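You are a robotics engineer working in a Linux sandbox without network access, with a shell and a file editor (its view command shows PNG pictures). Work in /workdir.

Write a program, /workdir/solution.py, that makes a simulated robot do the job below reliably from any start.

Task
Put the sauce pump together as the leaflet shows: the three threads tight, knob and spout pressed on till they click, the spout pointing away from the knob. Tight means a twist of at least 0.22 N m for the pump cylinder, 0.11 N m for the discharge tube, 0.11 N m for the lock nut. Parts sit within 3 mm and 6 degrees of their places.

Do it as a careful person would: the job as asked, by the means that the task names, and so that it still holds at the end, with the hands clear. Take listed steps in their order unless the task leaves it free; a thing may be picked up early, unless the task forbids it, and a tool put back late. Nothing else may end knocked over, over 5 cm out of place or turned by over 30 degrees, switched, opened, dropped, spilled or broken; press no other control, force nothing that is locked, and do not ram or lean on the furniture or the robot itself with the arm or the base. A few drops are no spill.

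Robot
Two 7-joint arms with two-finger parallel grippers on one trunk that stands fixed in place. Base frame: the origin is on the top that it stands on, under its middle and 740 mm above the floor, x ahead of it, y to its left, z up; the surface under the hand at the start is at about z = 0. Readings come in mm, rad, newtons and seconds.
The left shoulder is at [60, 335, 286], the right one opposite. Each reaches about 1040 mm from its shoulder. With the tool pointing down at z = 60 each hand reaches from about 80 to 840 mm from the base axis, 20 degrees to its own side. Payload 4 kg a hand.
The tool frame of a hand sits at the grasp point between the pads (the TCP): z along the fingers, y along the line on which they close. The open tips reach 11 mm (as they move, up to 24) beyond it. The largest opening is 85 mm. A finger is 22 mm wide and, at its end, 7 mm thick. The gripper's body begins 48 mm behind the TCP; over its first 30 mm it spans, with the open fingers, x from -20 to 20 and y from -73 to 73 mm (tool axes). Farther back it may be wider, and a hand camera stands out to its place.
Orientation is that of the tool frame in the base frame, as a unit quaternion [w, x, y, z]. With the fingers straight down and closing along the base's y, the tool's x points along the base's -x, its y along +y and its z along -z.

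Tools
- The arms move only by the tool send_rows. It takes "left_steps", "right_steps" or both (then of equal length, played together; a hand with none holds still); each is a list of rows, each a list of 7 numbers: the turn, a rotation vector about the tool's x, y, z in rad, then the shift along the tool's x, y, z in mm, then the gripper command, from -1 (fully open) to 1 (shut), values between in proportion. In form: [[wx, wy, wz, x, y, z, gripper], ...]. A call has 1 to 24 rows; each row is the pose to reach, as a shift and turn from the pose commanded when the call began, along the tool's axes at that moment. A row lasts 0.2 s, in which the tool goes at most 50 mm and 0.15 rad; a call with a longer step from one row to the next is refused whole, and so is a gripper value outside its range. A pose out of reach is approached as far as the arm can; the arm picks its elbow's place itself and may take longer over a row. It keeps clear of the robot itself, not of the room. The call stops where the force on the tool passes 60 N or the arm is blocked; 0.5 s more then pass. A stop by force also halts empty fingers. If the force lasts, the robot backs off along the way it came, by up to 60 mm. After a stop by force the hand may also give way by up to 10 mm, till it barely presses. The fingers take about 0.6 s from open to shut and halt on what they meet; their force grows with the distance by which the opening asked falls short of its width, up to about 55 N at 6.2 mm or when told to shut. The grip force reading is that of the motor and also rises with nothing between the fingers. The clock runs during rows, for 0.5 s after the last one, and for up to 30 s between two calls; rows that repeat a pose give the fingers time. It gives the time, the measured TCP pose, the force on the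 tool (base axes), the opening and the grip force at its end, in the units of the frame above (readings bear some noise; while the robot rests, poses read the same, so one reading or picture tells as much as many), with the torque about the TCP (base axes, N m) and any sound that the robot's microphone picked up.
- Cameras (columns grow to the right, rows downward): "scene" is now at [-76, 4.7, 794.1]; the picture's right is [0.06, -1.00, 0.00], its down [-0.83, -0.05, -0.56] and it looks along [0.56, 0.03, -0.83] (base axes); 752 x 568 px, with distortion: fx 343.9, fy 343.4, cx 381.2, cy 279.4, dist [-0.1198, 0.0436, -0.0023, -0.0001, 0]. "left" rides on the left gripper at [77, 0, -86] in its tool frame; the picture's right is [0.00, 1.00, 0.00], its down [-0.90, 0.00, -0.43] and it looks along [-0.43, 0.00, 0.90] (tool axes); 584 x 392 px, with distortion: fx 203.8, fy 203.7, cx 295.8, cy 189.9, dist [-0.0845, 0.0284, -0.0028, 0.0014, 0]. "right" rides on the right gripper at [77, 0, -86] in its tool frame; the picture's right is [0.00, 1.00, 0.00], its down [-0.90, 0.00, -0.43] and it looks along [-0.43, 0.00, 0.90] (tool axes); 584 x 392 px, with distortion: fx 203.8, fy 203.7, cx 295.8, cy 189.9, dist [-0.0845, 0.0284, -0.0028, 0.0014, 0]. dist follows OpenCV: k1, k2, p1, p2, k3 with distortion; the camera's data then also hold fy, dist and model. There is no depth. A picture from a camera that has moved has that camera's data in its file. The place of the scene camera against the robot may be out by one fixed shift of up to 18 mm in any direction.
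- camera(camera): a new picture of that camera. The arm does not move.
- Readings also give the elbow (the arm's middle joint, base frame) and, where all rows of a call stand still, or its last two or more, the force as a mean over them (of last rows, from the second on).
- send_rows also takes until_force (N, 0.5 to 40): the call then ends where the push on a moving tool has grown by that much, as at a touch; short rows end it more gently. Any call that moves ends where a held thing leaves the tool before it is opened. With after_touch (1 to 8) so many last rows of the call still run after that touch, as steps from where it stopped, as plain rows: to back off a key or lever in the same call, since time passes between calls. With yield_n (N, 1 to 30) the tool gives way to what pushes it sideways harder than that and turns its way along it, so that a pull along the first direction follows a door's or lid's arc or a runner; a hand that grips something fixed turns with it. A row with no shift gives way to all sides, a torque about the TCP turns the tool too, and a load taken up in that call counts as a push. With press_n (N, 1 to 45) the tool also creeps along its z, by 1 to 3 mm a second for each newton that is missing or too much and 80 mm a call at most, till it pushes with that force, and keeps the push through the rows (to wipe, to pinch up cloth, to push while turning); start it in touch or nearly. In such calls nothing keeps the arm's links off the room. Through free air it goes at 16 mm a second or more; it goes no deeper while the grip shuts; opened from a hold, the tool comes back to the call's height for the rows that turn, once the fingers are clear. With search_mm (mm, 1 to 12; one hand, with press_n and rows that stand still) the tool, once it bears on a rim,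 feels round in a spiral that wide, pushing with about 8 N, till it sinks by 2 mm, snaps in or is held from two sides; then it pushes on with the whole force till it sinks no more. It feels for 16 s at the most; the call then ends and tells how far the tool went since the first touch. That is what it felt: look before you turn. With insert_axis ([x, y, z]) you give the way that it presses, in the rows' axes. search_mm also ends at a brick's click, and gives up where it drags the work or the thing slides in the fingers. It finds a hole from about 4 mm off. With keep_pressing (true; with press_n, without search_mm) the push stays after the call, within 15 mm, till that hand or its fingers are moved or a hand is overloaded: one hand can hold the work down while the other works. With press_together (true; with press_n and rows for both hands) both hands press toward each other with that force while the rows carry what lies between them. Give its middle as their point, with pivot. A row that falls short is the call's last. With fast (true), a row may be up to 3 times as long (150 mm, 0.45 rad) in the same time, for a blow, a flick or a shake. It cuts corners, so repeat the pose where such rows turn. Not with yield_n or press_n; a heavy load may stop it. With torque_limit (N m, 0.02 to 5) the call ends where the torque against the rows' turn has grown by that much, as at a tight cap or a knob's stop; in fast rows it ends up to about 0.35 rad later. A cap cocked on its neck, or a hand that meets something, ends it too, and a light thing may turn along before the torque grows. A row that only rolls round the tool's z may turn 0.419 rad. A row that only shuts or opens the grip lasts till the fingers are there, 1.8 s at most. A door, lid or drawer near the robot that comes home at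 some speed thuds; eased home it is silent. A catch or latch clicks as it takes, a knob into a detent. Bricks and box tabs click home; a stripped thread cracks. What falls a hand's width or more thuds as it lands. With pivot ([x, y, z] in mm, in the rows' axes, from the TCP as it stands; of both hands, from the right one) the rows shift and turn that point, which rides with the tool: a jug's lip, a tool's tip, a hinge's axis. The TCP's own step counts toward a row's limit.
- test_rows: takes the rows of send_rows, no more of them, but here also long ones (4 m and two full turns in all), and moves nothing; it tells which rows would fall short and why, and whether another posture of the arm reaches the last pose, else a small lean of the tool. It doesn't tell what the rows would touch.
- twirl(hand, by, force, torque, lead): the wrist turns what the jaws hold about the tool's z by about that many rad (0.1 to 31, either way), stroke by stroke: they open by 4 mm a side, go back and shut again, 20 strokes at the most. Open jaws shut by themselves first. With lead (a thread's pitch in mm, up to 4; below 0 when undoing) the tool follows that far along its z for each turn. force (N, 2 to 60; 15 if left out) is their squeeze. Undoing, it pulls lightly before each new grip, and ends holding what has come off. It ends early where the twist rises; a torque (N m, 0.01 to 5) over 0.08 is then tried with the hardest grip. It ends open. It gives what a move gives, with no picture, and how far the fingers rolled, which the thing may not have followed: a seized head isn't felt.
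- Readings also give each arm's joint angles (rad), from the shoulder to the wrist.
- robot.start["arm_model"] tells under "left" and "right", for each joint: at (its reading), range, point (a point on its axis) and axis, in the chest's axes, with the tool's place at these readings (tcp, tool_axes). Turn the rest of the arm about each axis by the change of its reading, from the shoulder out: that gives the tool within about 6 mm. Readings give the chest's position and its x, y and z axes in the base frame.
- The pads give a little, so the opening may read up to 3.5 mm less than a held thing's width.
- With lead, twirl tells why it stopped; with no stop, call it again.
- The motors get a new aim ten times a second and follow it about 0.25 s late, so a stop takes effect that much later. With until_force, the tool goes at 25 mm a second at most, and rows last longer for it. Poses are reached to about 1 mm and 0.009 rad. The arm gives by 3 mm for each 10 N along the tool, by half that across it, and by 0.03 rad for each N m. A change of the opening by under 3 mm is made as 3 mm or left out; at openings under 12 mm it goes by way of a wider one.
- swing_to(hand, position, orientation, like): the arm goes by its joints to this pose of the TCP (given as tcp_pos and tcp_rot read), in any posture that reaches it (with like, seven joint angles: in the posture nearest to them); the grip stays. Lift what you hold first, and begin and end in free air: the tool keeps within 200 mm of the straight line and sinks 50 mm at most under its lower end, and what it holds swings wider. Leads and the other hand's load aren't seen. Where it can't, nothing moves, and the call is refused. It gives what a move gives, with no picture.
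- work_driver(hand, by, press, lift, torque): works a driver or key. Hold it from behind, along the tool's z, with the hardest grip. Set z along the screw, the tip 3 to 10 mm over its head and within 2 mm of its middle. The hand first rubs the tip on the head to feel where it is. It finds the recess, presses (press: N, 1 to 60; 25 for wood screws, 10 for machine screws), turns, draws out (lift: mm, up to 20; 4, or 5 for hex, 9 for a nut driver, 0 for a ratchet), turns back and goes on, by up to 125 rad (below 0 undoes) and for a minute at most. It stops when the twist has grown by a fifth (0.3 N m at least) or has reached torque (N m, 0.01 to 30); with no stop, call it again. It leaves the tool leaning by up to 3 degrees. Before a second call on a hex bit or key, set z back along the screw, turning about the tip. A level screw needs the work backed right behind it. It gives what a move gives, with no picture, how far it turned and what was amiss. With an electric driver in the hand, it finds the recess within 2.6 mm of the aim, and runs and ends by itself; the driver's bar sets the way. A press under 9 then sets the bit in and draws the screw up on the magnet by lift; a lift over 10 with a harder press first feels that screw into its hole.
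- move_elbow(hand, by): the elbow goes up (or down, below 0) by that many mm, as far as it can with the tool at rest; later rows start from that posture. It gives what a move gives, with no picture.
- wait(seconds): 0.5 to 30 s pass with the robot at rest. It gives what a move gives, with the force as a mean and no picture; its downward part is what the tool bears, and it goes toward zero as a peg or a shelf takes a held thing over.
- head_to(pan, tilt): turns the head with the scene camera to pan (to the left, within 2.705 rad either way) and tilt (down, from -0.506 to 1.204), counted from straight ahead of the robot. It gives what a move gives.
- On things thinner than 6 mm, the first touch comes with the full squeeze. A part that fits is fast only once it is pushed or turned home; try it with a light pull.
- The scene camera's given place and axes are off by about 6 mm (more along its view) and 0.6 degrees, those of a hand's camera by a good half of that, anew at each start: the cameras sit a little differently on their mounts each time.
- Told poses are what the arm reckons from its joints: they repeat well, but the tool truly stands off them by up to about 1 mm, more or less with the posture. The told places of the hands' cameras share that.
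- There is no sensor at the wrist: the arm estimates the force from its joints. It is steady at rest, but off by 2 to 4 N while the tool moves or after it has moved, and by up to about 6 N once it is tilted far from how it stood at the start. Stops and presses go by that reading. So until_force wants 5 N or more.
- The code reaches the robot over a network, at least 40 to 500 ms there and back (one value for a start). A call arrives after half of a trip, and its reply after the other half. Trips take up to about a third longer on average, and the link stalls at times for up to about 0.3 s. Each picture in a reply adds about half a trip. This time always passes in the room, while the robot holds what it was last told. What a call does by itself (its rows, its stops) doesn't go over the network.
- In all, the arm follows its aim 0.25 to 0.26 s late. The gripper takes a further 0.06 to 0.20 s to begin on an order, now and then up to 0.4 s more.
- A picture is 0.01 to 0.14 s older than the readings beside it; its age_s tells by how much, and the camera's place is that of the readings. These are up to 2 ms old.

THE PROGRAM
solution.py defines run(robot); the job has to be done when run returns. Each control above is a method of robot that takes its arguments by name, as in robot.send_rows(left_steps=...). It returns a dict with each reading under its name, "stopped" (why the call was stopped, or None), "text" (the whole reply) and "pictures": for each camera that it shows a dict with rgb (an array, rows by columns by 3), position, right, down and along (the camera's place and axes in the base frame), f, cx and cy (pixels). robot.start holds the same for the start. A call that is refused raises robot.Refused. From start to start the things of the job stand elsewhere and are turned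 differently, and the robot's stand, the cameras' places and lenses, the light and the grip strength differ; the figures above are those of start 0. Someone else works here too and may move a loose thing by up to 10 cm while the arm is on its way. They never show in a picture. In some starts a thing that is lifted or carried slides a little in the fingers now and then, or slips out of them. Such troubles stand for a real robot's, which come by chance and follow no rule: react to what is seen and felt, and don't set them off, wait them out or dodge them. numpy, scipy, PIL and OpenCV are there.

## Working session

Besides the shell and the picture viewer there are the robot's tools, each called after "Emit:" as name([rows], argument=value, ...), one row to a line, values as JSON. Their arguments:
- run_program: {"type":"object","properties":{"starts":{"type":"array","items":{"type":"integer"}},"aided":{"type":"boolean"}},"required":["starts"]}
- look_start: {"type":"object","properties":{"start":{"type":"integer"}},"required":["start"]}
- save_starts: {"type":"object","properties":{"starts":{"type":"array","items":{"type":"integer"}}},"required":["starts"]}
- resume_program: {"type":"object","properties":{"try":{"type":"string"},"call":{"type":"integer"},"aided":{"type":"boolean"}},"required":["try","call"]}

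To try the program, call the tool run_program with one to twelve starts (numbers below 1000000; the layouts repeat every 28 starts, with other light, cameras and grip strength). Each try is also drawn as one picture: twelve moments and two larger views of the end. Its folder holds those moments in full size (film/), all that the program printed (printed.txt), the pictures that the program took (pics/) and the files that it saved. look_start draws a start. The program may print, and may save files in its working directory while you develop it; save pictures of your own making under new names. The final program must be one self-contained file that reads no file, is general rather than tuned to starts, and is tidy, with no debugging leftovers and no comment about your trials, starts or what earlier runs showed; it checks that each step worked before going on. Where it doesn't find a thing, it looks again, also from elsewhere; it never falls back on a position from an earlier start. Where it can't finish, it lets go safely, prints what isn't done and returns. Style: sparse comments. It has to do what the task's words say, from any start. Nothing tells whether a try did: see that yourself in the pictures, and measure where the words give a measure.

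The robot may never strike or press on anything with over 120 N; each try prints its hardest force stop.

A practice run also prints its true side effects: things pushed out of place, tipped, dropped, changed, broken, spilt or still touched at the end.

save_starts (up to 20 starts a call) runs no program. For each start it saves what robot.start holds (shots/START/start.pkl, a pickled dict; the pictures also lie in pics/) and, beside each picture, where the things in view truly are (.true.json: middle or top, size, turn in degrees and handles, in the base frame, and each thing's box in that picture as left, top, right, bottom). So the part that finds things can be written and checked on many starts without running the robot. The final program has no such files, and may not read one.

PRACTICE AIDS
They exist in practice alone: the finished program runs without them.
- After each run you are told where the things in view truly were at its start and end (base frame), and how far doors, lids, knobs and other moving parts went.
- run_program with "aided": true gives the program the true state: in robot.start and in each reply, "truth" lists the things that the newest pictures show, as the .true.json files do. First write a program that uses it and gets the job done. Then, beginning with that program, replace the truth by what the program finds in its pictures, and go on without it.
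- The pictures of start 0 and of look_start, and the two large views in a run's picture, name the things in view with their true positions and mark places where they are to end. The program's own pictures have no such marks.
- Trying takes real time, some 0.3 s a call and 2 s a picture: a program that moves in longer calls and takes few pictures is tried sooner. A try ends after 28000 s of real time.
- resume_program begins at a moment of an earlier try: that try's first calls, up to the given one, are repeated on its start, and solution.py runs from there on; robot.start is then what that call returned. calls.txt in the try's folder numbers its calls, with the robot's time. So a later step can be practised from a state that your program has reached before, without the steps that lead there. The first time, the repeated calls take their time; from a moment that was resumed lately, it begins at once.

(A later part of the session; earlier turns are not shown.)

```bash
cd /workdir && cat src/a_base.py src/b_kin.py src/c_collide.py
```

```text
"""Assembles the sauce pump in the order of its leaflet. Units: mm, rad, N."""
import re
from functools import cached_property

import cv2
import numpy as np
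from scipy.spatial.transform import Rotation

HANDS = ("left", "right")
UP = np.array([0.0, 0.0, 1.0])
EX = np.array([1.0, 0.0, 0.0])
EY = np.array([0.0, 1.0, 0.0])


def unit(v):
    v = np.asarray(v, float)
    return v / np.maximum(np.linalg.norm(v, axis=-1, keepdims=True), 1e-12)


def norm(v):
    return float(np.linalg.norm(v))


def rot(vector):
    return Rotation.from_rotvec(vector).as_matrix()


def rotvec(matrix):
    return Rotation.from_matrix(matrix).as_rotvec()


def heading(angle):
    return np.array([np.cos(angle), np.sin(angle), 0.0])


def angle_between(a, b):
    return float(np.arccos(np.clip(unit(a) @ unit(b), -1, 1)))


def pose(position=(0, 0, 0), axes=None):
    T = np.eye(4)
    T[:3, 3] = position
    if axes is not None:
        T[:3, :3] = axes
    return T


def inverse(T):
    return pose(-T[:3, :3].T @ T[:3, 3], T[:3, :3].T)


def apply(T, points):
    return np.asarray(points, float) @ T[:3, :3].T + T[:3, 3]


def shifted(T, by):
    return pose(T[:3, 3] + by, T[:3, :3])


def axes_from(z, x=EX):
    """Right-handed axes with the given z, and x as near the given one as can be."""
    z = unit(z)
    if abs(z @ unit(x)) > 0.999:
        x = np.roll(x, 1)
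    y = unit(np.cross(z, x))
    return np.column_stack([np.cross(y, z), y, z])


def blend(A, B, share):
    turn = rotvec(A[:3, :3].T @ B[:3, :3])
    return pose(A[:3, 3] + share * (B[:3, 3] - A[:3, 3]), A[:3, :3] @ rot(share * turn))


def gap(A, B):
    return norm(A[:3, 3] - B[:3, 3]), norm(rotvec(A[:3, :3].T @ B[:3, :3]))
class Kinematics:
    """Forward and inverse kinematics of one arm, for many poses at once."""

    def __init__(self, model, chest):
        self.at = np.array(model["at"])
        self.low, self.high = np.array(model["range"]).T
        self.points = apply(chest, model["point"])
        self.axes = unit(np.array(model["axis"]) @ chest[:3, :3].T)
        tool = np.array(model["tool_axes"]).T
        self.tool = chest @ pose(model["tcp"], axes_from(tool[:, 2], tool[:, 0]))
        self.skew = np.array([np.cross(np.eye(3), a) for a in self.axes])

    def forward(self, q):
        """Tool poses, joint points and joint axes."""
        n = len(q)
        R, t = np.tile(np.eye(3), (n, 1, 1)), np.zeros((n, 3))
        points, axes = np.empty((n, 7, 3)), np.empty((n, 7, 3))
        for j in range(7):
            points[:, j], axes[:, j] = R @ self.points[j] + t, R @ self.axes[j]
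            a, K = (q[:, j] - self.at[j])[:, None, None], self.skew[j]
            R = R @ (np.eye(3) + np.sin(a) * K + (1 - np.cos(a)) * (K @ K))
            t = points[:, j] - R @ self.points[j]
        T = np.tile(np.eye(4), (n, 1, 1))
        T[:, :3, :3], T[:, :3, 3] = R @ self.tool[:3, :3], R @ self.tool[:3, 3] + t
        return T, points, axes

    def margin(self, q):
        return np.minimum(q - self.low, self.high - q).min(axis=-1)

    def solve(self, goals, seeds, rounds=25, settle=0.0):
        """Joint angles near the seeds; with settle the elbow also drifts up and joints off their ends."""
        q = np.array(np.broadcast_to(seeds, (len(goals), 7)))
        for k in range(rounds + 1):
            T, points, axes = self.forward(q)
            miss = np.hstack([(goals[:, :3, 3] - T[:, :3, 3]) / 300,
                              rotvec(goals[:, :3, :3] @ T[:, :3, :3].transpose(0, 2, 1))])
            if k == rounds:
                break
            J = np.concatenate([np.cross(axes, T[:, None, :3, 3] - points) / 300, axes], 2).transpose(0, 2, 1)
            pinv = J.transpose(0, 2, 1) @ np.linalg.inv(J @ J.transpose(0, 2, 1) + 1e-3 * np.eye(6))
            step = (pinv @ miss[..., None])[..., 0]
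            if settle and k < rounds - 4:
                wish = np.clip(self.low + 0.6 - q, 0, 1) - np.clip(q - self.high + 0.6, 0, 1)
                wish[:, :3] += np.cross(axes[:, :3], points[:, None, 3] - points[:, :3])[..., 2] / 600
                wish[:, 2] -= 0.1 * q[:, 2]
                step += settle * (wish - (pinv @ (J @ wish[..., None]))[..., 0])
            step /= np.maximum(1, np.abs(step).max(axis=1, keepdims=True) / 0.5)
            q = np.clip(q + step, self.low, self.high)
        return q, np.linalg.norm(miss, axis=1) < 0.005

    def seeds(self, goals, flip=False):
        """Elbow-up postures with the wrist turned for each goal."""
        wrist = goals[:, :3, 3] - goals[:, :3, 2] * norm(self.tool[:3, 3] - self.points[5])
        upper, fore = norm(self.points[3] - self.points[1]), norm(self.points[5] - self.points[3])
        way = wrist - self.points[1]
        far = np.clip(np.linalg.norm(way, axis=1), 200, upper + fore - 3)
        q = np.zeros((len(goals), 7))
        q[:, 0] = np.arctan2(way[:, 1], way[:, 0]) * np.sign(self.axes[0, 2])
        q[:, 1] = np.arccos(np.clip(unit(way)[:, 2], -1, 1)) - np.arccos((upper**2 + far**2 - fore**2) / (2 * upper * far))
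        q[:, 3] = np.pi - np.arccos((upper**2 + fore**2 - far**2) / (2 * upper * fore))
        z = goals[:, :3, 2]

        def turn(a, b, about):
            return np.arctan2((np.cross(a, b) * about).sum(1), (a * b).sum(1))

        T, _, axes = self.forward(q)
        q[:, 4] = turn(axes[:, 5], unit(np.cross(T[:, :3, 2], z)) * (-1 if flip else 1), axes[:, 4])
        T, _, axes = self.forward(q)
        q[:, 5] = turn(T[:, :3, 2], z, axes[:, 5])
        T, _, axes = self.forward(q)
        q[:, 6] = turn(T[:, :3, 0], goals[:, :3, 0], axes[:, 6])
        return np.clip(q, self.low, self.high)

    def postures(self, goals):
        """For each of the two wrist branches: joint angles, and whether they reach the goals."""
        return [self.solve(goals, self.seeds(goals, flip), 22, 0.5) for flip in (False, True)]
PALM = -48.0
CAMERA_AT = np.array([77.0, 0.0, -86.0])
CAMERA_AXES = axes_from([-0.4314, 0, 0.9022], EY)


def finger_reach(opening):
    """How far the finger tips stand beyond the TCP."""
    return 24.3 - 0.92 * (57.15 - np.sqrt(57.15**2 - (opening / 2 - 4.9) ** 2))


def lattice(xs, ys, zs, radius):
    return np.array([(x, y, z, radius) for x in xs for y in ys for z in zs], float)


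def chain(a, b, radius, spacing=0.8):
    count = int(np.ceil(norm(np.subtract(b, a)) / (spacing * radius))) + 1
    return np.column_stack([np.linspace(a, b, count), np.full(count, radius)])


HAND_BODY = np.vstack([
    lattice((-10, 0, 10), (-24, -12, 0, 12, 24), (-58, -72, -88), 11),
    chain((0, 0, -120), (0, 0, -250), 41, 0.5), lattice((0,), (0,), (-275, -310), 56),
    lattice((-46,), (-9, 9), (-92, -110), 14), lattice((-28, 28), (-14, 14), (-108,), 13),
    lattice((78, 86), (-5, 5), (-97,), 17), chain((45, 0, -116), (68, 0, -104), 14),
    lattice((45, 68), (-34, -12, 12, 34), (-154,), 17)])


def hand_spheres(opening):
    """The hand as spheres (x, y, z, radius) in the tool frame."""
    tip, y = finger_reach(opening), opening / 2
    knuckle = (62 + 0.04 * opening, -70 - 0.15 * opening)
    finger = np.vstack([
        lattice((-11, 0, 11), (y, y + 7), (tip,), 0),
        lattice((-7.5, 0, 7.5), (y + 3.5,), tip - np.arange(3.5, 36, 6), 3.5),
        lattice((-7, 0, 7), (y + 8,), tip - np.arange(13, 36, 7), 4),
        *[chain((x, y + 8, tip - 44), (x, 13, -78), 8, 1.2) for x in (-12, 0, 12)],
        *[chain((x, y + 21, tip - 43), (x, knuckle[0] - 6, knuckle[1]), 9, 1.2) for x in (-8, 8)],
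        *[chain((x, knuckle[0] - 6, knuckle[1]), (x, 34, -88), 9, 1.2) for x in (-6, 6)]])
    return np.vstack([finger, finger * (1, -1, 1, 1), HAND_BODY])


def carried(spheres, poses):
    """Spheres of a rigid body at each of the poses: (poses, spheres, 4)."""
    centres = spheres[:, :3] @ poses[:, :3, :3].transpose(0, 2, 1) + poses[:, None, :3, 3]
    return np.concatenate([centres, np.broadcast_to(spheres[:, 3:], centres.shape[:2] + (1,))], 2)


class Solid:
    """A box (three half sizes) or an upright cylinder (radius and half height) round the origin of T."""

    def __init__(self, T, half, margin=0.0):
        self.T, self.half, self.margin = T, np.array(half, float), margin

    def distance(self, points):
        p = np.abs((points - self.T[:3, 3]) @ self.T[:3, :3])
        if len(self.half) == 2:
            p = np.stack([np.hypot(p[..., 0], p[..., 1]), p[..., 2]], -1)
        p = p - self.half
        return np.linalg.norm(np.maximum(p, 0), axis=-1) + np.minimum(p.max(axis=-1), 0) - self.margin

    def moved(self, T, margin=0.0):
        return Solid(T @ self.T, self.half, self.margin + margin)

    def hides(self, points, eye, grow):
        """Which of the points it hides from the eye."""
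        p, e = (points - self.T[:3, 3]) @ self.T[:3, :3], (eye - self.T[:3, 3]) @ self.T[:3, :3]
        d, half = e - p + 1e-9, self.half + grow
        flat = slice(0, 3) if len(half) == 3 else slice(2, 3)
        h = half if len(half) == 3 else half[1:]
        a, b = (-h - p[:, flat]) / d[:, flat], (h - p[:, flat]) / d[:, flat]
        enter, leave = np.minimum(a, b).max(axis=1), np.maximum(a, b).min(axis=1)
        if len(half) == 2:
            dd = (d[:, :2] ** 2).sum(1)
            nearest = -(p[:, :2] * d[:, :2]).sum(1) / dd
            inside = nearest**2 - ((p[:, :2] ** 2).sum(1) - half[0] ** 2) / dd
            span = np.where(inside > 0, np.sqrt(np.abs(inside)), -1.0)
            enter, leave = np.maximum(enter, nearest - span), np.minimum(leave, nearest + span)
        return (leave > np.maximum(enter, 0)) & (enter < 1)


def bar(a, b, half_x, half_y):
    a, b = np.array(a, float), np.array(b, float)
    return Solid(pose((a + b) / 2, axes_from(b - a)), (half_x, half_y, norm(b - a) / 2))


def hand_solids(opening):
    """The parts of the hand that stand in a camera's way, in the tool frame."""
    tip, y = finger_reach(opening), opening / 2
    solids = [bar((0, 0, PALM), (0, 0, -100), 15, 38), Solid(pose((0, 0, -200)), (39, 100))]
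    for s in (-1, 1):
        solids += [bar((0, s * (y + 3.5), tip), (0, s * (y + 3.5), tip - 38), 11, 3.5),
                   bar((0, s * (y + 9), tip - 9), (0, s * (y + 9), tip - 45), 9, 4),
                   bar((0, s * (y + 9), tip - 38), (0, s * 13, -84), 20, 8),
                   bar((0, s * (y + 4), tip - 43), (0, s * (y + 32), tip - 48), 15, 8),
                   bar((0, s * (y + 23), tip - 43), (0, s * (56 + 0.08 * opening), -85), 15, 10)]
    return solids


def clearance(spheres, solids, enough=40.0):
    """Least distance of each set of spheres from the solids, told up to `enough`."""
    least = np.full(len(spheres), enough)
    low = (spheres[..., :3] - spheres[..., 3:]).min(axis=1)
    high = (spheres[..., :3] + spheres[..., 3:]).max(axis=1)
    for solid in solids:
        extent = np.abs(solid.T[:3, :3]) @ solid.half[[0, -2, -1]] + solid.margin + enough
        a, b = solid.T[:3, 3] - extent, solid.T[:3, 3] + extent
        near = np.flatnonzero((low < b).all(axis=1) & (high > a).all(axis=1) & (least > -5))
        if len(near):
            s = spheres[near]
            least[near] = np.minimum(least[near], (solid.distance(s[..., :3]) - s[..., 3]).min(axis=1))
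    return least
```

```bash
cd /workdir && cat src/d_arm.py src/e_shapes.py
```

```text
FULLY_OPEN = 85.0
NO_LOAD = np.zeros((0, 4))


class Trouble(Exception):
    """A step did not go as planned."""


def steps_along(path, shift=45.0, turn=0.14):
    """Poses along a path, as few as the limits of a row allow."""
    cost = [0.0]
    for a, b in zip(path, path[1:]):
        far, turned = gap(a, b)
        cost.append(cost[-1] + max(far / shift, turned / turn, 1e-6))
    marks = np.linspace(0, cost[-1], int(np.ceil(cost[-1])) + 1)[1:]
    at = np.interp(marks, cost, np.arange(len(path)))
    index = np.minimum(at.astype(int), len(path) - 2)
    return [blend(path[i], path[i + 1], a - i) for i, a in zip(index, at)]


class Arm:
    def __init__(self, rig, name):
        start = rig.robot.start
        self.rig, self.robot, self.name = rig, rig.robot, name
        self.kin = Kinematics(start["arm_model"][name], pose(start["chest position"], np.array(start["chest axes"]).T))
        self.aim = self.T
        self.opening = FULLY_OPEN
        self.load = NO_LOAD
        self.mount = inverse(self.T) @ told_place(start["pictures"][name])
        self.correction = np.eye(4)

    def reading(self, key):
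        return np.array(self.rig.state[f"{self.name}_{key}"], float)

    @property
    def T(self):
        return pose(self.reading("tcp_pos"), Rotation.from_quat(np.roll(self.reading("tcp_rot"), -1)).as_matrix())

    @property
    def q(self):
        return self.reading("joint angles")

    @property
    def width(self):
        return float(self.reading("grip_width"))

    @property
    def force(self):
        return self.reading("wrist_force")

    def command(self, tool, **arguments):
        reply = self.rig.state = getattr(self.robot, tool)(**arguments)
        self.rig.heard += sounds(reply)
        return reply

    def send(self, goals, **options):
        """Plays the goals as rows; tells why it stopped, if it did."""
        grip = float(np.clip(1 - self.opening / 42.6, -1, 1))
        for first in range(0, len(goals), 24):
            steps = inverse(self.aim) @ np.array(goals[first:first + 24])
            rows = [[*map(float, rotvec(s[:3, :3])), *map(float, s[:3, 3]), grip] for s in steps]
            stopped = self.command("send_rows", **{f"{self.name}_steps": rows}, **options)["stopped"]
            self.aim = self.T if stopped or "press_n" in options else self.aim @ steps[-1]
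            if stopped:
                return stopped
        return None

    def move(self, *goals, shift=45.0, turn=0.14, **options):
        return self.send(steps_along([self.aim, *goals], shift, turn), **options)

    def grip(self, opening, rows=1):
        self.opening = opening
        return self.send([self.aim] * rows)

    def aimed_at(self, goal):
        """The pose to command so that the tool, lagging as it does now, comes to the goal."""
        return goal @ inverse(self.T) @ self.aim

    def settle(self, goal, within=0.35, tries=3):
        for _ in range(tries):
            far, turned = gap(self.T, goal)
            if far < within and turned < 0.006:
                break
            self.move(self.aimed_at(blend(self.T, goal, 0.85)))

    def links(self, q):
        _, points, _ = self.kin.forward(q)
        shares = np.linspace(0, 1, 6)[:, None]
        centres = np.concatenate([points[:, None, a] + shares * (points[:, None, b] - points[:, None, a])
                                  for a, b in ((2, 3), (3, 5))], 1)
        return np.concatenate([centres, np.full(centres.shape[:2] + (1,), 60.0)], 2)

    def body(self):
        return np.vstack([hand_spheres(max(self.opening, self.width)), self.load])

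    def follow(self, path, q):
        """The joint angles that the controller will take along the path, or None if it falls short."""
        taken = []
        for goal in path:
            q, reached = self.kin.solve(goal[None], q, 3)
            if self.kin.margin(q)[0] < 0.03 and (taken or not reached[0]):
                return None
            taken.append(q[0])
        return np.array(taken) if reached[0] else None

    def raised(self, T, height):
        """The pose lifted to a height, drawn in where the arm would be too short."""
        T = shifted(T, UP * max(0.0, height - T[2, 3]))
        way = apply(T, [0, 0, -310]) - self.kin.points[1]
        room = np.sqrt(max(715.0**2 - way[2] ** 2, 1.0))
        return shifted(T, -unit(way * (1, 1, 0)) * max(0.0, norm(way[:2]) - room))

    def routes(self, goal):
        start = self.T
        yield [start, goal]
        floor = max(start[2, 3], goal[2, 3])
        for height in [floor + 40] + [h for h in (190, 250, 320, 400) if h > floor + 60]:
            a, b = self.raised(start, height), self.raised(goal, height)
            yield [start, a, b, goal]
            here = self.kin.solve(a[None], self.q)[0][0]
            for there, reached in self.kin.postures(b[None]):
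                if reached[0]:
                    yield [start, a, *self.kin.forward(np.linspace(here, there[0], 14)[1:-1])[0], b, goal]

    def route(self, goal, solids, onward, margin):
        body = self.body()
        ends = clearance(carried(body, np.array([self.T, goal])), solids)
        for way in self.routes(goal):
            path = np.array(steps_along(way, 12.0, 0.07))
            to_end = np.array([[gap(T, end)[0] for end in (self.T, goal)] for T in path])
            needed = np.minimum(margin, (ends - 1.5 + 0.1 * to_end).min(axis=1))
            if (clearance(carried(body, path), solids) < needed).any():
                continue
            q = self.follow(steps_along(way + list(onward), 30.0, 0.12), self.q)
            if q is not None and clearance(self.links(q), solids).min() > 5:
                return way
        return None

    def lift_elbow(self, tolerated):
        best, reached = self.kin.solve(self.T[None], self.q, 40, 0.5)
        rise = self.kin.forward(best)[1][0, 3, 2] - self.reading("elbow")[2]
        if reached[0] and rise > tolerated:
            self.command("move_elbow", hand=self.name, by=float(rise))
            self.aim = self.T

    def swing(self, goal, solids):
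        """Changes posture high above the work."""
        for height in (380, 450):
            a, b = self.raised(self.T, height), self.raised(goal, height)
            way = self.route(a, solids, (), 10.0)
            for there, reached in self.kin.postures(b[None]) if way else ():
                if reached[0]:
                    self.move(*way[1:])
                    turn = np.roll(Rotation.from_matrix(b[:3, :3]).as_quat(), 1)
                    try:
                        self.command("swing_to", hand=self.name, position=b[:3, 3].tolist(),
                                     orientation=turn.tolist(), like=there[0].tolist())
                    except self.robot.Refused:
                        way = [a, a]
                        continue
                    self.aim = self.T
                    return

    def travel(self, goal, solids, onward=(), margin=14.0):
        """Goes to the goal clear of the solids, in a posture from which the onward poses can be reached too."""
        self.lift_elbow(45.0)
        for remedy in (lambda: self.lift_elbow(4.0), lambda: self.swing(goal, solids), None):
            way = self.route(goal, solids, onward, margin)
            if way:
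                self.aim = self.T
                stopped = self.move(*way[1:])
                far, turned = gap(self.T, goal)
                if not stopped and far < 6 and turned < 0.05:
                    return
            if remedy:
                remedy()
        raise Trouble(f"the {self.name} arm found no way to {goal[:3, 3].round()}")

    def camera_pose(self, eye, towards, down):
        """The tool pose that puts the camera at `eye`, looking at a point."""
        along = unit(towards - eye)
        return pose(eye, axes_from(along, np.cross(down, along))) @ inverse(self.mount)

    def picture(self):
        return View(self.robot.camera(camera=self.name)["pictures"][self.name], self)


def told_place(picture):
    return pose(picture["position"], axes_from(picture["along"], picture["right"]))


def sounds(reply):
    return [line for line in reply["text"].splitlines() if re.search(r"sound|heard|click|thud|crack", line)]
class Shape:
    """A rigid thing in its own frame.

    creases: point, tangent, the normals of the two faces, 1 if convex, weight.
    limbs: points on an axis (centre, axis, radius, slope) whose outline depends on the view.
    """

    def __init__(self, creases=(), limbs=(), solids=()):
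        self.creases, self.limbs = np.reshape(creases, (-1, 14)), np.reshape(limbs, (-1, 8))
        self.solids = list(solids)

    def __add__(self, other):
        return Shape(np.vstack([self.creases, other.creases]), np.vstack([self.limbs, other.limbs]),
                     self.solids + other.solids)

    def moved(self, T):
        creases, limbs = self.creases.copy(), self.limbs.copy()
        creases[:, :3], limbs[:, :3] = apply(T, creases[:, :3]), apply(T, limbs[:, :3])
        creases[:, 3:12] = (creases[:, 3:12].reshape(-1, 3) @ T[:3, :3].T).reshape(-1, 9)
        limbs[:, 3:6] = limbs[:, 3:6] @ T[:3, :3].T
        return Shape(creases, limbs, [s.moved(T) for s in self.solids])

    def edges(self, eye):
        """Points, tangents and weights of the edges seen from the eye."""
        c = self.creases
        sight = unit(eye - c[:, :3])
        facing = np.stack([(sight * c[:, 6:9]).sum(1), (sight * c[:, 9:12]).sum(1)])
        seen = np.where(c[:, 12] > 0, facing.max(0) > 0.12, facing.min(0) > 0.2)
        weight = c[:, 13] * np.where(facing.min(0) > 0.1, 0.5, 1.0)
        centre, axis, radius, slope = self.limbs[:, :3], self.limbs[:, 3:6], self.limbs[:, 6], self.limbs[:, 7]
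        ahead = ((eye - centre) * axis).sum(1)
        across = eye - centre - ahead[:, None] * axis
        cosine = (radius + slope * ahead) / (np.linalg.norm(across, axis=1) + 1e-9)
        keep = np.abs(cosine) < 0.93
        points, tangents, weights = [c[seen, :3]], [c[seen, 3:6]], [weight[seen]]
        for side in (-1, 1):
            out = unit(across) * cosine[:, None] + side * np.cross(axis, unit(across)) * np.sqrt(
                np.clip(1 - cosine**2, 0, 1))[:, None]
            points.append((centre + out * radius[:, None])[keep])
            tangents.append(unit(axis + out * slope[:, None])[keep])
            weights.append(np.linalg.norm(np.cross(unit(eye - centre), axis), axis=1)[keep])
        points, tangents, weights = np.vstack(points), np.vstack(tangents), np.concatenate(weights)
        free = np.ones(len(points), bool)
        for solid in self.solids:
            free &= ~solid.hides(points, eye, -0.5)
        return points[free], tangents[free], weights[free]


def lathe(*profile, spacing=2.5):
    """A turned part from its outline (radius, height): bottom bore, up the outside, top bore."""
    p = np.array(profile, float)
    ways = unit(np.diff(p, axis=0))
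    creases, limbs, solids = [], [], []
    for k, (r, z) in enumerate(p):
        before, after = ways[max(k - 1, 0)], ways[min(k, len(ways) - 1)]
        plain = before @ after > 0.99
        convex = plain or before[0] * after[1] - before[1] * after[0] > 0
        for a in np.linspace(0, 2 * np.pi, max(16, int(2 * np.pi * r / spacing)), endpoint=False) if r else ():
            out = heading(a)
            creases.append([*(r * out + z * UP), *np.cross(UP, out), *(before[1] * out - before[0] * UP),
                            *(after[1] * out - after[0] * UP), convex, 2.0 if plain else 1.0 if convex else 0.6])
    for (r0, z0), (r1, z1) in zip(p, p[1:]):
        if z1 > z0:
            count = int(np.hypot(z1 - z0, r1 - r0) / spacing)
            for s in (np.arange(count) + 0.5) / max(count, 1):
                limbs.append([0, 0, z0 + s * (z1 - z0), *UP, r0 + s * (r1 - r0), (r1 - r0) / (z1 - z0)])
            cuts = np.linspace((r0, z0), (r1, z1), 2 + int(abs(r1 - r0) / 3))
            solids += [Solid(pose((0, 0, (a[1] + b[1]) / 2)), (min(a[0], b[0]), (b[1] - a[1]) / 2))
                       for a, b in zip(cuts, cuts[1:])]
    return Shape(creases, limbs, solids)


def block(centre, half, spacing=4.0):
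    """A box with its upper and upright edges."""
    half, basis, creases = np.array(half, float), np.eye(3), []
    for k in range(3):
        i, j = (k + 1) % 3, (k + 2) % 3
        for si, sj in ((1, 1), (1, -1), (-1, 1), (-1, -1)):
            n1, n2 = si * basis[i], sj * basis[j]
            count = int(2 * half[k] / spacing)
            for s in (np.arange(count) + 0.5) / max(count, 1) * 2 - 1:
                creases.append([*(centre + half * (n1 + n2 + s * basis[k])), *basis[k], *n1, *n2, 1,
                                0.4 if min(n1[2], n2[2]) < 0 else 1.0])
    return Shape(creases, (), [Solid(pose(centre), half)])


def hole(centre, radius, facing=1):
    ring = lathe((radius + 1, 0), (radius, 0)) if facing > 0 else lathe((radius, 0), (radius + 1, 0))
    return Shape(ring.creases[np.abs(np.hypot(*ring.creases[:, :2].T) - radius) < 0.1]).moved(pose(centre))


def ball(radius):
    k = np.arange(18)
    z = (k + 0.5) / 18
    axes = np.column_stack([np.sqrt(1 - z**2) * np.cos(2.4 * k), np.sqrt(1 - z**2) * np.sin(2.4 * k), z])
    return Shape((), [[0, 0, radius, *a, radius, 0] for a in axes], [Solid(pose(UP * radius), (0.7 * radius,) * 2)])


def pipe(corners, radius, spacing=2.5):
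    corners, limbs, solids = np.array(corners, float), [], []
    for a, b in zip(corners, corners[1:]):
        count = max(1, int(norm(b - a) / spacing))
        limbs += [[*(a + (b - a) * (k + 0.5) / count), *unit(b - a), radius, 0] for k in range(count)]
        solids.append(Solid(pose((a + b) / 2, axes_from(b - a)), (radius, norm(b - a) / 2)))
    end = hole((0, 0, 0), radius).moved(pose(corners[-1], axes_from(corners[-1] - corners[-2])))
    end.creases[:, 9:12], end.creases[:, 13] = unit(end.creases[:, :3] - corners[-1]), 1.0
    return Shape((), limbs, solids) + end
```

```bash
cd /workdir && cat src/f_vision.py t2.py dv.py tr.py
```

```text
class View:
    """A picture with its camera; a hand's picture also knows where that hand stood."""

    def __init__(self, picture, arm=None):
        self.rgb, self.arm = np.ascontiguousarray(picture["rgb"], np.uint8), arm
        self.told = told_place(picture)
        self.focal = np.array([picture["f"], picture.get("fy", picture["f"])])
        self.centre = np.array([picture["cx"], picture["cy"]])
        self.dist = np.array(picture.get("dist", np.zeros(5)), float)
        self.error = np.eye(4)
        self.blinds = []
        if arm:
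            self.tool = self.told @ inverse(arm.mount)
            self.blinds = [s.moved(self.tool) for s in hand_solids(arm.width)]

    @property
    def place(self):
        return self.error @ self.told @ (self.arm.correction if self.arm else np.eye(4))

    @property
    def eye(self):
        return self.place[:3, 3]

    def project(self, points):
        T = self.place
        p = (points - T[:3, 3]) @ T[:3, :3]
        depth = np.maximum(p[..., 2], 1e-3)
        x, y = np.clip(p[..., 0] / depth, -4, 4), np.clip(p[..., 1] / depth, -4, 4)
        k1, k2, p1, p2, k3 = self.dist
        r = x * x + y * y
        s = 1 + r * (k1 + r * (k2 + r * k3))
        return np.stack([x * s + 2 * p1 * x * y + p2 * (r + 2 * x * x),
                         y * s + p1 * (r + 2 * y * y) + 2 * p2 * x * y], -1) * self.focal + self.centre

    def sees(self, points, solids=(), border=4):
        uv, eye = self.project(points), self.eye
        seen = (uv > border).all(axis=1) & (uv < np.array(self.rgb.shape[1::-1]) - 1 - border).all(axis=1)
        if seen.any():
            middle = points[seen].mean(axis=0)
            spread = np.linalg.norm(points[seen] - middle, axis=1).max() + 2
            for grow, group in ((0.8, self.blinds), (-0.3, solids)):
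                for solid in group:
                    share = np.clip((solid.T[:3, 3] - middle) @ (eye - middle) / norm(eye - middle) ** 2, 0, 1)
                    if norm(middle + share * (eye - middle) - solid.T[:3, 3]) < spread + norm(solid.half):
                        seen &= ~solid.hides(points, eye, grow)
        return seen

    @cached_property
    def tones(self):
        """Logarithmic colours, with the colour differences stressed."""
        rgb = cv2.GaussianBlur(self.rgb.astype(np.float32), (0, 0), 0.5)
        level = np.percentile(self.rgb[::4, ::4, 1], 70)
        mix = np.array([[0.33, 0.34, 0.33], [0.7, -0.7, 0], [0.3, 0.3, -0.6]], np.float32)
        return np.log(rgb + np.float32(0.5 * level + 5)) @ mix.T

    @cached_property
    def grain(self):
        """How finely patterned the picture is round each pixel."""
        grey = self.tones[..., 0]
        fine = np.abs(grey - cv2.medianBlur(grey, 5))
        return (cv2.GaussianBlur(np.minimum(fine, 0.08), (0, 0), 2.0) * 10)[..., None]


def sample(image, uv):
    flat = uv.reshape(-1, uv.shape[-2], 2).astype(np.float32)
    values = cv2.remap(image, flat, None, cv2.INTER_LINEAR, borderMode=cv2.BORDER_REPLICATE)
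    return values.reshape(uv.shape[:-1] + image.shape[2:])


class Evidence:
    """The picture edges near a shape's outline in one view."""

    def __init__(self, shape, T, view, reach, solids=(), layer="tones"):
        points, tangents, weights = shape.edges(apply(inverse(T), view.eye))
        points, tangents = apply(T, points), tangents @ T[:3, :3].T
        seen = view.sees(points, solids) if len(points) else np.zeros(0, bool)
        self.points, tangents, self.weights = points[seen], tangents[seen], weights[seen]
        self.share = seen.mean() if len(points) else 0.0
        if not seen.any():
            return
        uv = self.uv = view.project(self.points)
        slopes = (view.project(self.points[:, None] + 0.1 * np.eye(3)) - uv[:, None]) / 0.1
        along = unit((tangents[:, :, None] * slopes).sum(1))
        across = along[:, ::-1] * (1, -1)
        self.pull = (slopes * across[:, None]).sum(2)
        reach = min(24.0, 2.0 + reach * np.median(np.linalg.norm(self.pull, axis=1)))
        ticks = np.arange(-int(reach * 2) - 2, int(reach * 2) + 3) / 2
        grid = uv[:, None, None] + np.array([-1.2, 0, 1.2])[:, None, None] * along[:, None, None]
        tones = sample(getattr(view, layer), grid + ticks[:, None] * across[:, None, None]).mean(axis=1)
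        steep = np.linalg.norm(tones[:, 2:] - tones[:, :-2], axis=2)
        left, mid, right = steep[:, :-2], steep[:, 1:-1], steep[:, 2:]
        peaks = np.where((mid > left) & (mid >= right), mid, 0)
        offsets = ticks[2:-2] + 0.25 * (left - right) / np.minimum(left - 2 * mid + right, -1e-6)
        best = np.argsort(-peaks, axis=1)[:, :6]
        peaks, self.offsets = np.take_along_axis(peaks, best, 1), np.take_along_axis(offsets, best, 1)
        self.strengths = peaks**2 / (peaks**2 + 0.035**2) * (0.7 + 0.3 * peaks / (peaks + 0.15))

    def rates(self, pivot):
        """Pixels that each point moves per mm and per rad of a motion about the pivot."""
        return np.hstack([self.pull, np.cross(self.points - pivot, self.pull)])


def motion(step, pivot):
    R = rot(step[3:])
    return pose(pivot + step[:3] - R @ pivot, R)


def agreement(found, moves, width):
    offsets, strengths, _ = found
    return strengths * np.exp(-0.5 * ((offsets - moves[..., None]) / width) ** 2)


def pooled(evidence):
    return [np.concatenate([getattr(e, key) for e in evidence]) for key in ("offsets", "strengths", "weights")]


def snap(found, J, x, pulled, widths):
    """Robust least squares: the x, in units of its prior spread, that lays the outline on the edges."""
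    offsets, _, weights = found
    for width in widths:
        match = agreement(found, J @ x, width)
        total = match.sum(axis=1)
        target = (match * offsets).sum(axis=1) / (total + 1e-9)
        w = 0.3 * weights * match.max(axis=1) / (total + 0.25) / max(width, 0.6) ** 2
        information = J.T @ (J * w[:, None]) + np.eye(len(x))
        x = np.linalg.solve(information, J.T @ (w * target) - pulled)
    return x


def scan(found, J, pulled, tries):
    """A random search for the best x, narrowing round the best ones so far."""
    offsets, strengths, weights = found
    keep = np.random.default_rng(0).permutation(len(J))[:260]
    ticks = np.arange(-26, 26.1, 0.5, dtype=np.float32)
    table = agreement((offsets[keep, None], strengths[keep, None], None), ticks, 1.0).max(axis=2)
    table = (table * weights[keep, None] / weights[keep].sum()).astype(np.float32)
    rng, best = np.random.default_rng(1), np.zeros((1, J.shape[1]))
    for spread in (0.8, 0.35, 0.15):
        x = np.vstack([best, best[rng.integers(len(best), size=tries)] + spread * rng.normal(size=(tries, J.shape[1]))])
        index = np.clip((x @ J[keep].T) * 2 + 52.5, 0, 104).astype(int)
        value = table[np.arange(len(keep)), index].sum(axis=1) - 0.006 * ((x + pulled) ** 2).sum(axis=1)
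        best = x[np.argsort(-value)[:8]]
    return best[0]


def freedom(shift, turn=0.0, axes=None):
    """Columns of the motions that a fit may make, each as large as its expected error."""
    axes = np.eye(3) if axes is None else axes
    columns = np.zeros((6, 6))
    columns[:3, :3], columns[3:, 3:] = axes * shift, axes * turn
    return columns[:, np.abs(columns).sum(axis=0) > 0]


def fit(shape, T, views, free, solids=(), pivot=None, layer="tones", tries=500):
    """Moves a shape from T till its outline lies on the edges in the views. Gives the pose and its support, 0 to 1."""
    points = np.vstack([shape.creases[:, :3], shape.limbs[:, :3]])
    pivot = apply(T, (points.min(axis=0) + points.max(axis=0)) / 2 if pivot is None else pivot)
    size = np.linalg.norm(apply(T, points) - pivot, axis=1).max()
    reach = 1.6 * np.abs(free[:3]).max() + size * np.abs(free[3:]).max()
    total, placed, support = np.zeros(free.shape[1]), T, 0.0
    for stage, widths in enumerate(((1.2, 0.9, 0.7), (1.0, 0.8, 0.6, 0.6), (0.6, 0.5, 0.5))):
        evidence = [Evidence(shape, placed, v, (reach, min(reach, 2.0), 0.5)[stage], solids, layer) for v in views]
        evidence = [e for e in evidence if len(e.points) > 7]
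        if not evidence:
            return T, 0.0
        found = pooled(evidence)
        J = np.vstack([e.rates(pivot + (free @ total)[:3]) for e in evidence]) @ free
        x = scan(found, J, total, tries) if stage == 0 and tries else np.zeros(len(total))
        x = snap(found, J, x, total, widths)
        total += x
        placed = motion(free @ total, pivot) @ T
        support = agreement(found, J @ x, 0.7).max(axis=1) @ found[2] / (found[2].sum() + 5)
    return placed, float(support)


def adjust(scenery, views, solids=()):
    """Finds the board's pose and the errors of the cameras' mounts. `scenery` holds the board's shape and pose."""
    shape, T = scenery
    arms = list({v.arm.name: v.arm for v in views}.values())
    board, mount, wobble = freedom((12, 12, 0.4), (0, 0, 0.02)), freedom(3.0, 0.007), freedom(0.35, 0.0012)
    starts = [a.correction for a in arms]
    total = np.zeros(4 + 6 * len(arms) + 6 * len(views))
    origin, placed = T[:3, 3], T
    for reach, widths in ((9, (4, 3, 2.5, 2)), (4, (2, 1.5, 1, 1)), (1.5, (1, 0.8, 0.6)), (0.5, (0.6, 0.5, 0.5))):
        evidence, rows = [], []
        for k, view in enumerate(views):
            e = Evidence(shape, placed, view, reach, solids)
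            if len(e.points) > 7:
                J, a, b = np.zeros((len(e.points), len(total))), 4 + 6 * arms.index(view.arm), 4 + 6 * (len(arms) + k)
                own = -e.rates(view.eye)
                J[:, :4], J[:, b:b + 6] = e.rates(origin) @ board, own @ wobble
                J[:, a:a + 6] = own @ np.kron(np.eye(2), view.place[:3, :3]) @ mount
                evidence.append(e)
                rows.append(J)
        found, J = pooled(evidence), np.vstack(rows)
        x = snap(found, J, np.zeros(len(total)), total, widths)
        total += x
        placed = motion(board @ total[:4], origin) @ T
        steps = total[4:].reshape(-1, 6)
        for arm, start, step in zip(arms, starts, steps):
            arm.correction = start @ motion(mount @ step, np.zeros(3))
        for view, step in zip(views, steps[len(arms):]):
            view.error = motion(wobble @ step, view.told[:3, 3])
    return placed, float(agreement(found, J @ x, 0.7).max(axis=1) @ found[2] / found[2].sum())
from dv import *
import time
np.set_printoptions(suppress=True,precision=2,linewidth=200)
def scenery(p):
    S=block((0,p['bv'],6),(290,140,6),12)+block((0,0,12+p['bh']/2),(57,28,p['bh']/2))
    z=12+p['bh']
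    S+=lathe((p['r1'],z),(p['r1'],p['h1']),(p['b1'],p['h1'])).moved(pose((p['u1'],0,0)))+lathe((p['r2'],z),(p['r2'],p['h2']),(p['b2'],p['h2'])).moved(pose((p['u2'],0,0)))
    S+=block((p['pu'],p['pv'],p['pz']-2.5),(60,28,2.5))+hole((p['pu']+p['ph1'],p['pv'],p['pz']),p['pr1'])+hole((p['pu']+p['ph2'],p['pv'],p['pz']),p['pr2'])
    S+=lathe((p['si'],p['sz']-5),(p['so'],p['sz']-5),(p['so'],p['sz']),(p['si'],p['sz'])).moved(pose((p['su'],p['sv'],0)))
    S+=lathe((p['wi'],p['wz']-5),(p['wo'],p['wz']-5),(p['wo'],p['wz']),(p['wi'],p['wz'])).moved(pose((p['wu'],p['sv'],0)))
    for v in (p['cv1'],p['cv2']): S+=lathe((p['ci'],p['cz']-10),(p['co'],p['cz']-10),(p['co'],p['cz']),(p['ci'],p['cz'])).moved(pose((p['cu'],v,0)))
    return S
P=dict(bv=-44.5,bh=12,r1=15.5,h1=38,b1=10,u1=-24,r2=10,h2=36,b2=8,u2=41,pu=204.5,pv=-134.7,pz=26,ph1=-24,ph2=41,pr1=10.5,pr2=7.5,si=17,so=22.5,sz=25,su=-130.4,sv=-104.7,wi=5,wo=12,wz=26,wu=59.6,cv1=-119.7,cv2=-54.7,cu=-258.4,ci=5,co=11.3,cz=27)
if __name__=='__main__':
  for st in (0,1,5,8,9,10,14,16,27):
    D,A,V=load(f'runs/011_start{st}/shots.pkl'); t=time.time()
    S=scenery(P); B0=D['B']
    B0,s=fit(S,B0,V[:D['ns']],freedom((14,14,0),(0,0,.02)))
    B,s2=adjust((S,B0),V)
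    bp=[x for x in D['truth'] if 'bridge' in x['name']][0]
    print(st,round(s,2),round(s2,2),apply(B,(P['pu'],P['pv'],24))-bp['centre'],np.degrees(rotvec(B[:3,:3]))[2].round(2),[(a.correction[:3,3],np.degrees(rotvec(a.correction[:3,:3]))) for a in A.values()],np.std([v.eye-(v.told@v.arm.correction)[:3,3] for v in V],0),round(time.time()-t,1))
    if st==1:
        vs=[v for v in V if v.tag=='body']
        sheet([overlay(v,[(S,B)],B[:3,3]+UP*25,(90,70),4) for v in vs]+[overlay(V[3],[(S,B)],sc=1.4),overlay(V[2],[(S,B)],apply(B,(204,-134,20)),(90,70),4)],2,'v/a.png')
from lib import *
import pickle
def proj(p,P):
    d=np.asarray(P,float)-p['position']; x=d@p['right']; y=d@p['down']; z=np.maximum(d@p['along'],1e-3)
    x=x/z;y=y/z;k1,k2,p1,p2,k3=p['dist'];r=x*x+y*y;s=1+r*(k1+k2*r)
    return np.stack([p['f']*(x*s+2*p1*x*y+p2*(r+2*x*x))+p['cx'],p['fy']*(y*s+p1*(r+2*y*y)+2*p2*x*y)+p['cy']],-1)
def rect(p,o,a,b,ar,br,sc,grid=20):
    A,B=np.meshgrid(np.arange(ar[0],ar[1],1/sc),np.arange(br[0],br[1],1/sc))
    uv=proj(p,o+A[...,None]*a+B[...,None]*b).astype(np.float32)
    im=cv2.remap(p['rgb'][...,::-1].copy(),uv[...,0],uv[...,1],cv2.INTER_CUBIC)
    if grid:
        ov=im.copy()
        for t in range(-1000,1000,grid):
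            if ar[0]<t<ar[1]:
                x=int((t-ar[0])*sc); cv2.line(ov,(x,0),(x,9999),(0,255,0),1); cv2.putText(im,str(t),(x-8,12),0,.35,(0,255,255)); cv2.putText(ov,str(t),(x-8,12),0,.35,(0,255,255))
            if br[0]<t<br[1]:
                y=int((t-br[0])*sc); cv2.line(ov,(0,y),(9999,y),(0,255,0),1); cv2.putText(im,str(t),(0,y+4),0,.35,(0,255,255)); cv2.putText(ov,str(t),(0,y+4),0,.35,(0,255,255))
        im=cv2.addWeighted(im,.75,ov,.25,0)
    return im
def sheet(ims,n,path):
    h=max(i.shape[0] for i in ims); w=max(i.shape[1] for i in ims)
    ims=[cv2.copyMakeBorder(i,0,h-i.shape[0],0,w-i.shape[1],0) for i in ims]
    while len(ims)%n: ims.append(ims[0]*0)
    cv2.imwrite(path,np.vstack([np.hstack(ims[j:j+n]) for j in range(0,len(ims),n)]))
class FakeArm:
    def __init__(s,name,mount): s.name=name; s.mount=mount; s.correction=np.eye(4); s.width=85
def load(path):
    D=pickle.load(open(path,'rb')); A={h:FakeArm(h,D['mount'][h]) for h in HANDS}; V=[]
    for s in D['shots']:
        A[s['hand']].width=s['width']; v=View(s['p'],A[s['hand']]); v.tag=s.get('tag','survey'); V.append(v)
    return D,A,V
def overlay(view,items,c=None,half=(60,45),sc=4,solids=(),text=''):
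    if c is None: x0,y0=0,0; im=view.rgb[...,::-1]
    else:
        x,y=np.clip(np.int32(view.project(np.array(c,float))),0,[583,391]); x0,y0=x-half[0],y-half[1]
        im=cv2.copyMakeBorder(view.rgb[...,::-1],300,300,300,300,0)[y0+300:y0+300+2*half[1],x0+300:x0+300+2*half[0]]
    im=cv2.resize(im,None,fx=sc,fy=sc,interpolation=cv2.INTER_CUBIC)
    for k,(shape,T) in enumerate(items):
        p,_,_=shape.edges(apply(inverse(T),view.eye)); p=apply(T,p)
        if not len(p): continue
        for uv in view.project(p[view.sees(p,solids)]):
            cv2.circle(im,tuple(np.int32(((uv-(x0,y0)+.5)*sc-.5)*8)),9,((0,255,0),(255,0,255),(255,255,0))[k%3],-1,cv2.LINE_AA,3)
    cv2.putText(im,text,(2,13),0,.45,(255,255,255),1)
    return im
def plane(view,T,ar,br,sc,grid=10):
    P=view.place; p=dict(position=P[:3,3],right=P[:3,0],down=P[:3,1],along=P[:3,2],f=view.focal[0],fy=view.focal[1],cx=view.centre[0],cy=view.centre[1],dist=view.dist,rgb=view.rgb)
    return rect(p,T[:3,3],T[:3,0],T[:3,1],ar,br,sc,grid)
import json,glob,numpy as np
IDS=[i for i in range(28) if i!=6]+[34]
def truth(i):
    out={}
    for c in ('scene','left','right'):
        for t in json.load(open(f'shots/{i}/pics/000_{c}.true.json'))['things']:
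            out[(t['name'],tuple(t['centre']))]=t
    return list(out.values())
if __name__=='__main__':
    names={}
    for i in IDS:
        T=truth(i)
        bp=[t for t in T if t['name']=='bridge plate'][0]
        a=np.radians(bp['yaw']); R=np.array([[np.cos(a),np.sin(a)],[-np.sin(a),np.cos(a)]])
        for t in T:
            p=R@(np.array(t['centre'][:2])-bp['centre'][:2])
            names.setdefault(t['name'],[]).append((i,t['centre'],p.round(),t['yaw'],(t['yaw']-bp['yaw']+180)%360-180,t['tilt'],t['size']))
    for n,l in names.items():
        print(n,len(l),set(tuple(x[-1]) for x in l))
        print('   ',' | '.join(f"{x[0]}:{int(x[2][0])},{int(x[2][1])},{int(x[1][2])} y{int(x[4])} t{x[5]}" for x in l))
    print([(x[0],x[1],x[3]) for x in names['bridge plate']])
```

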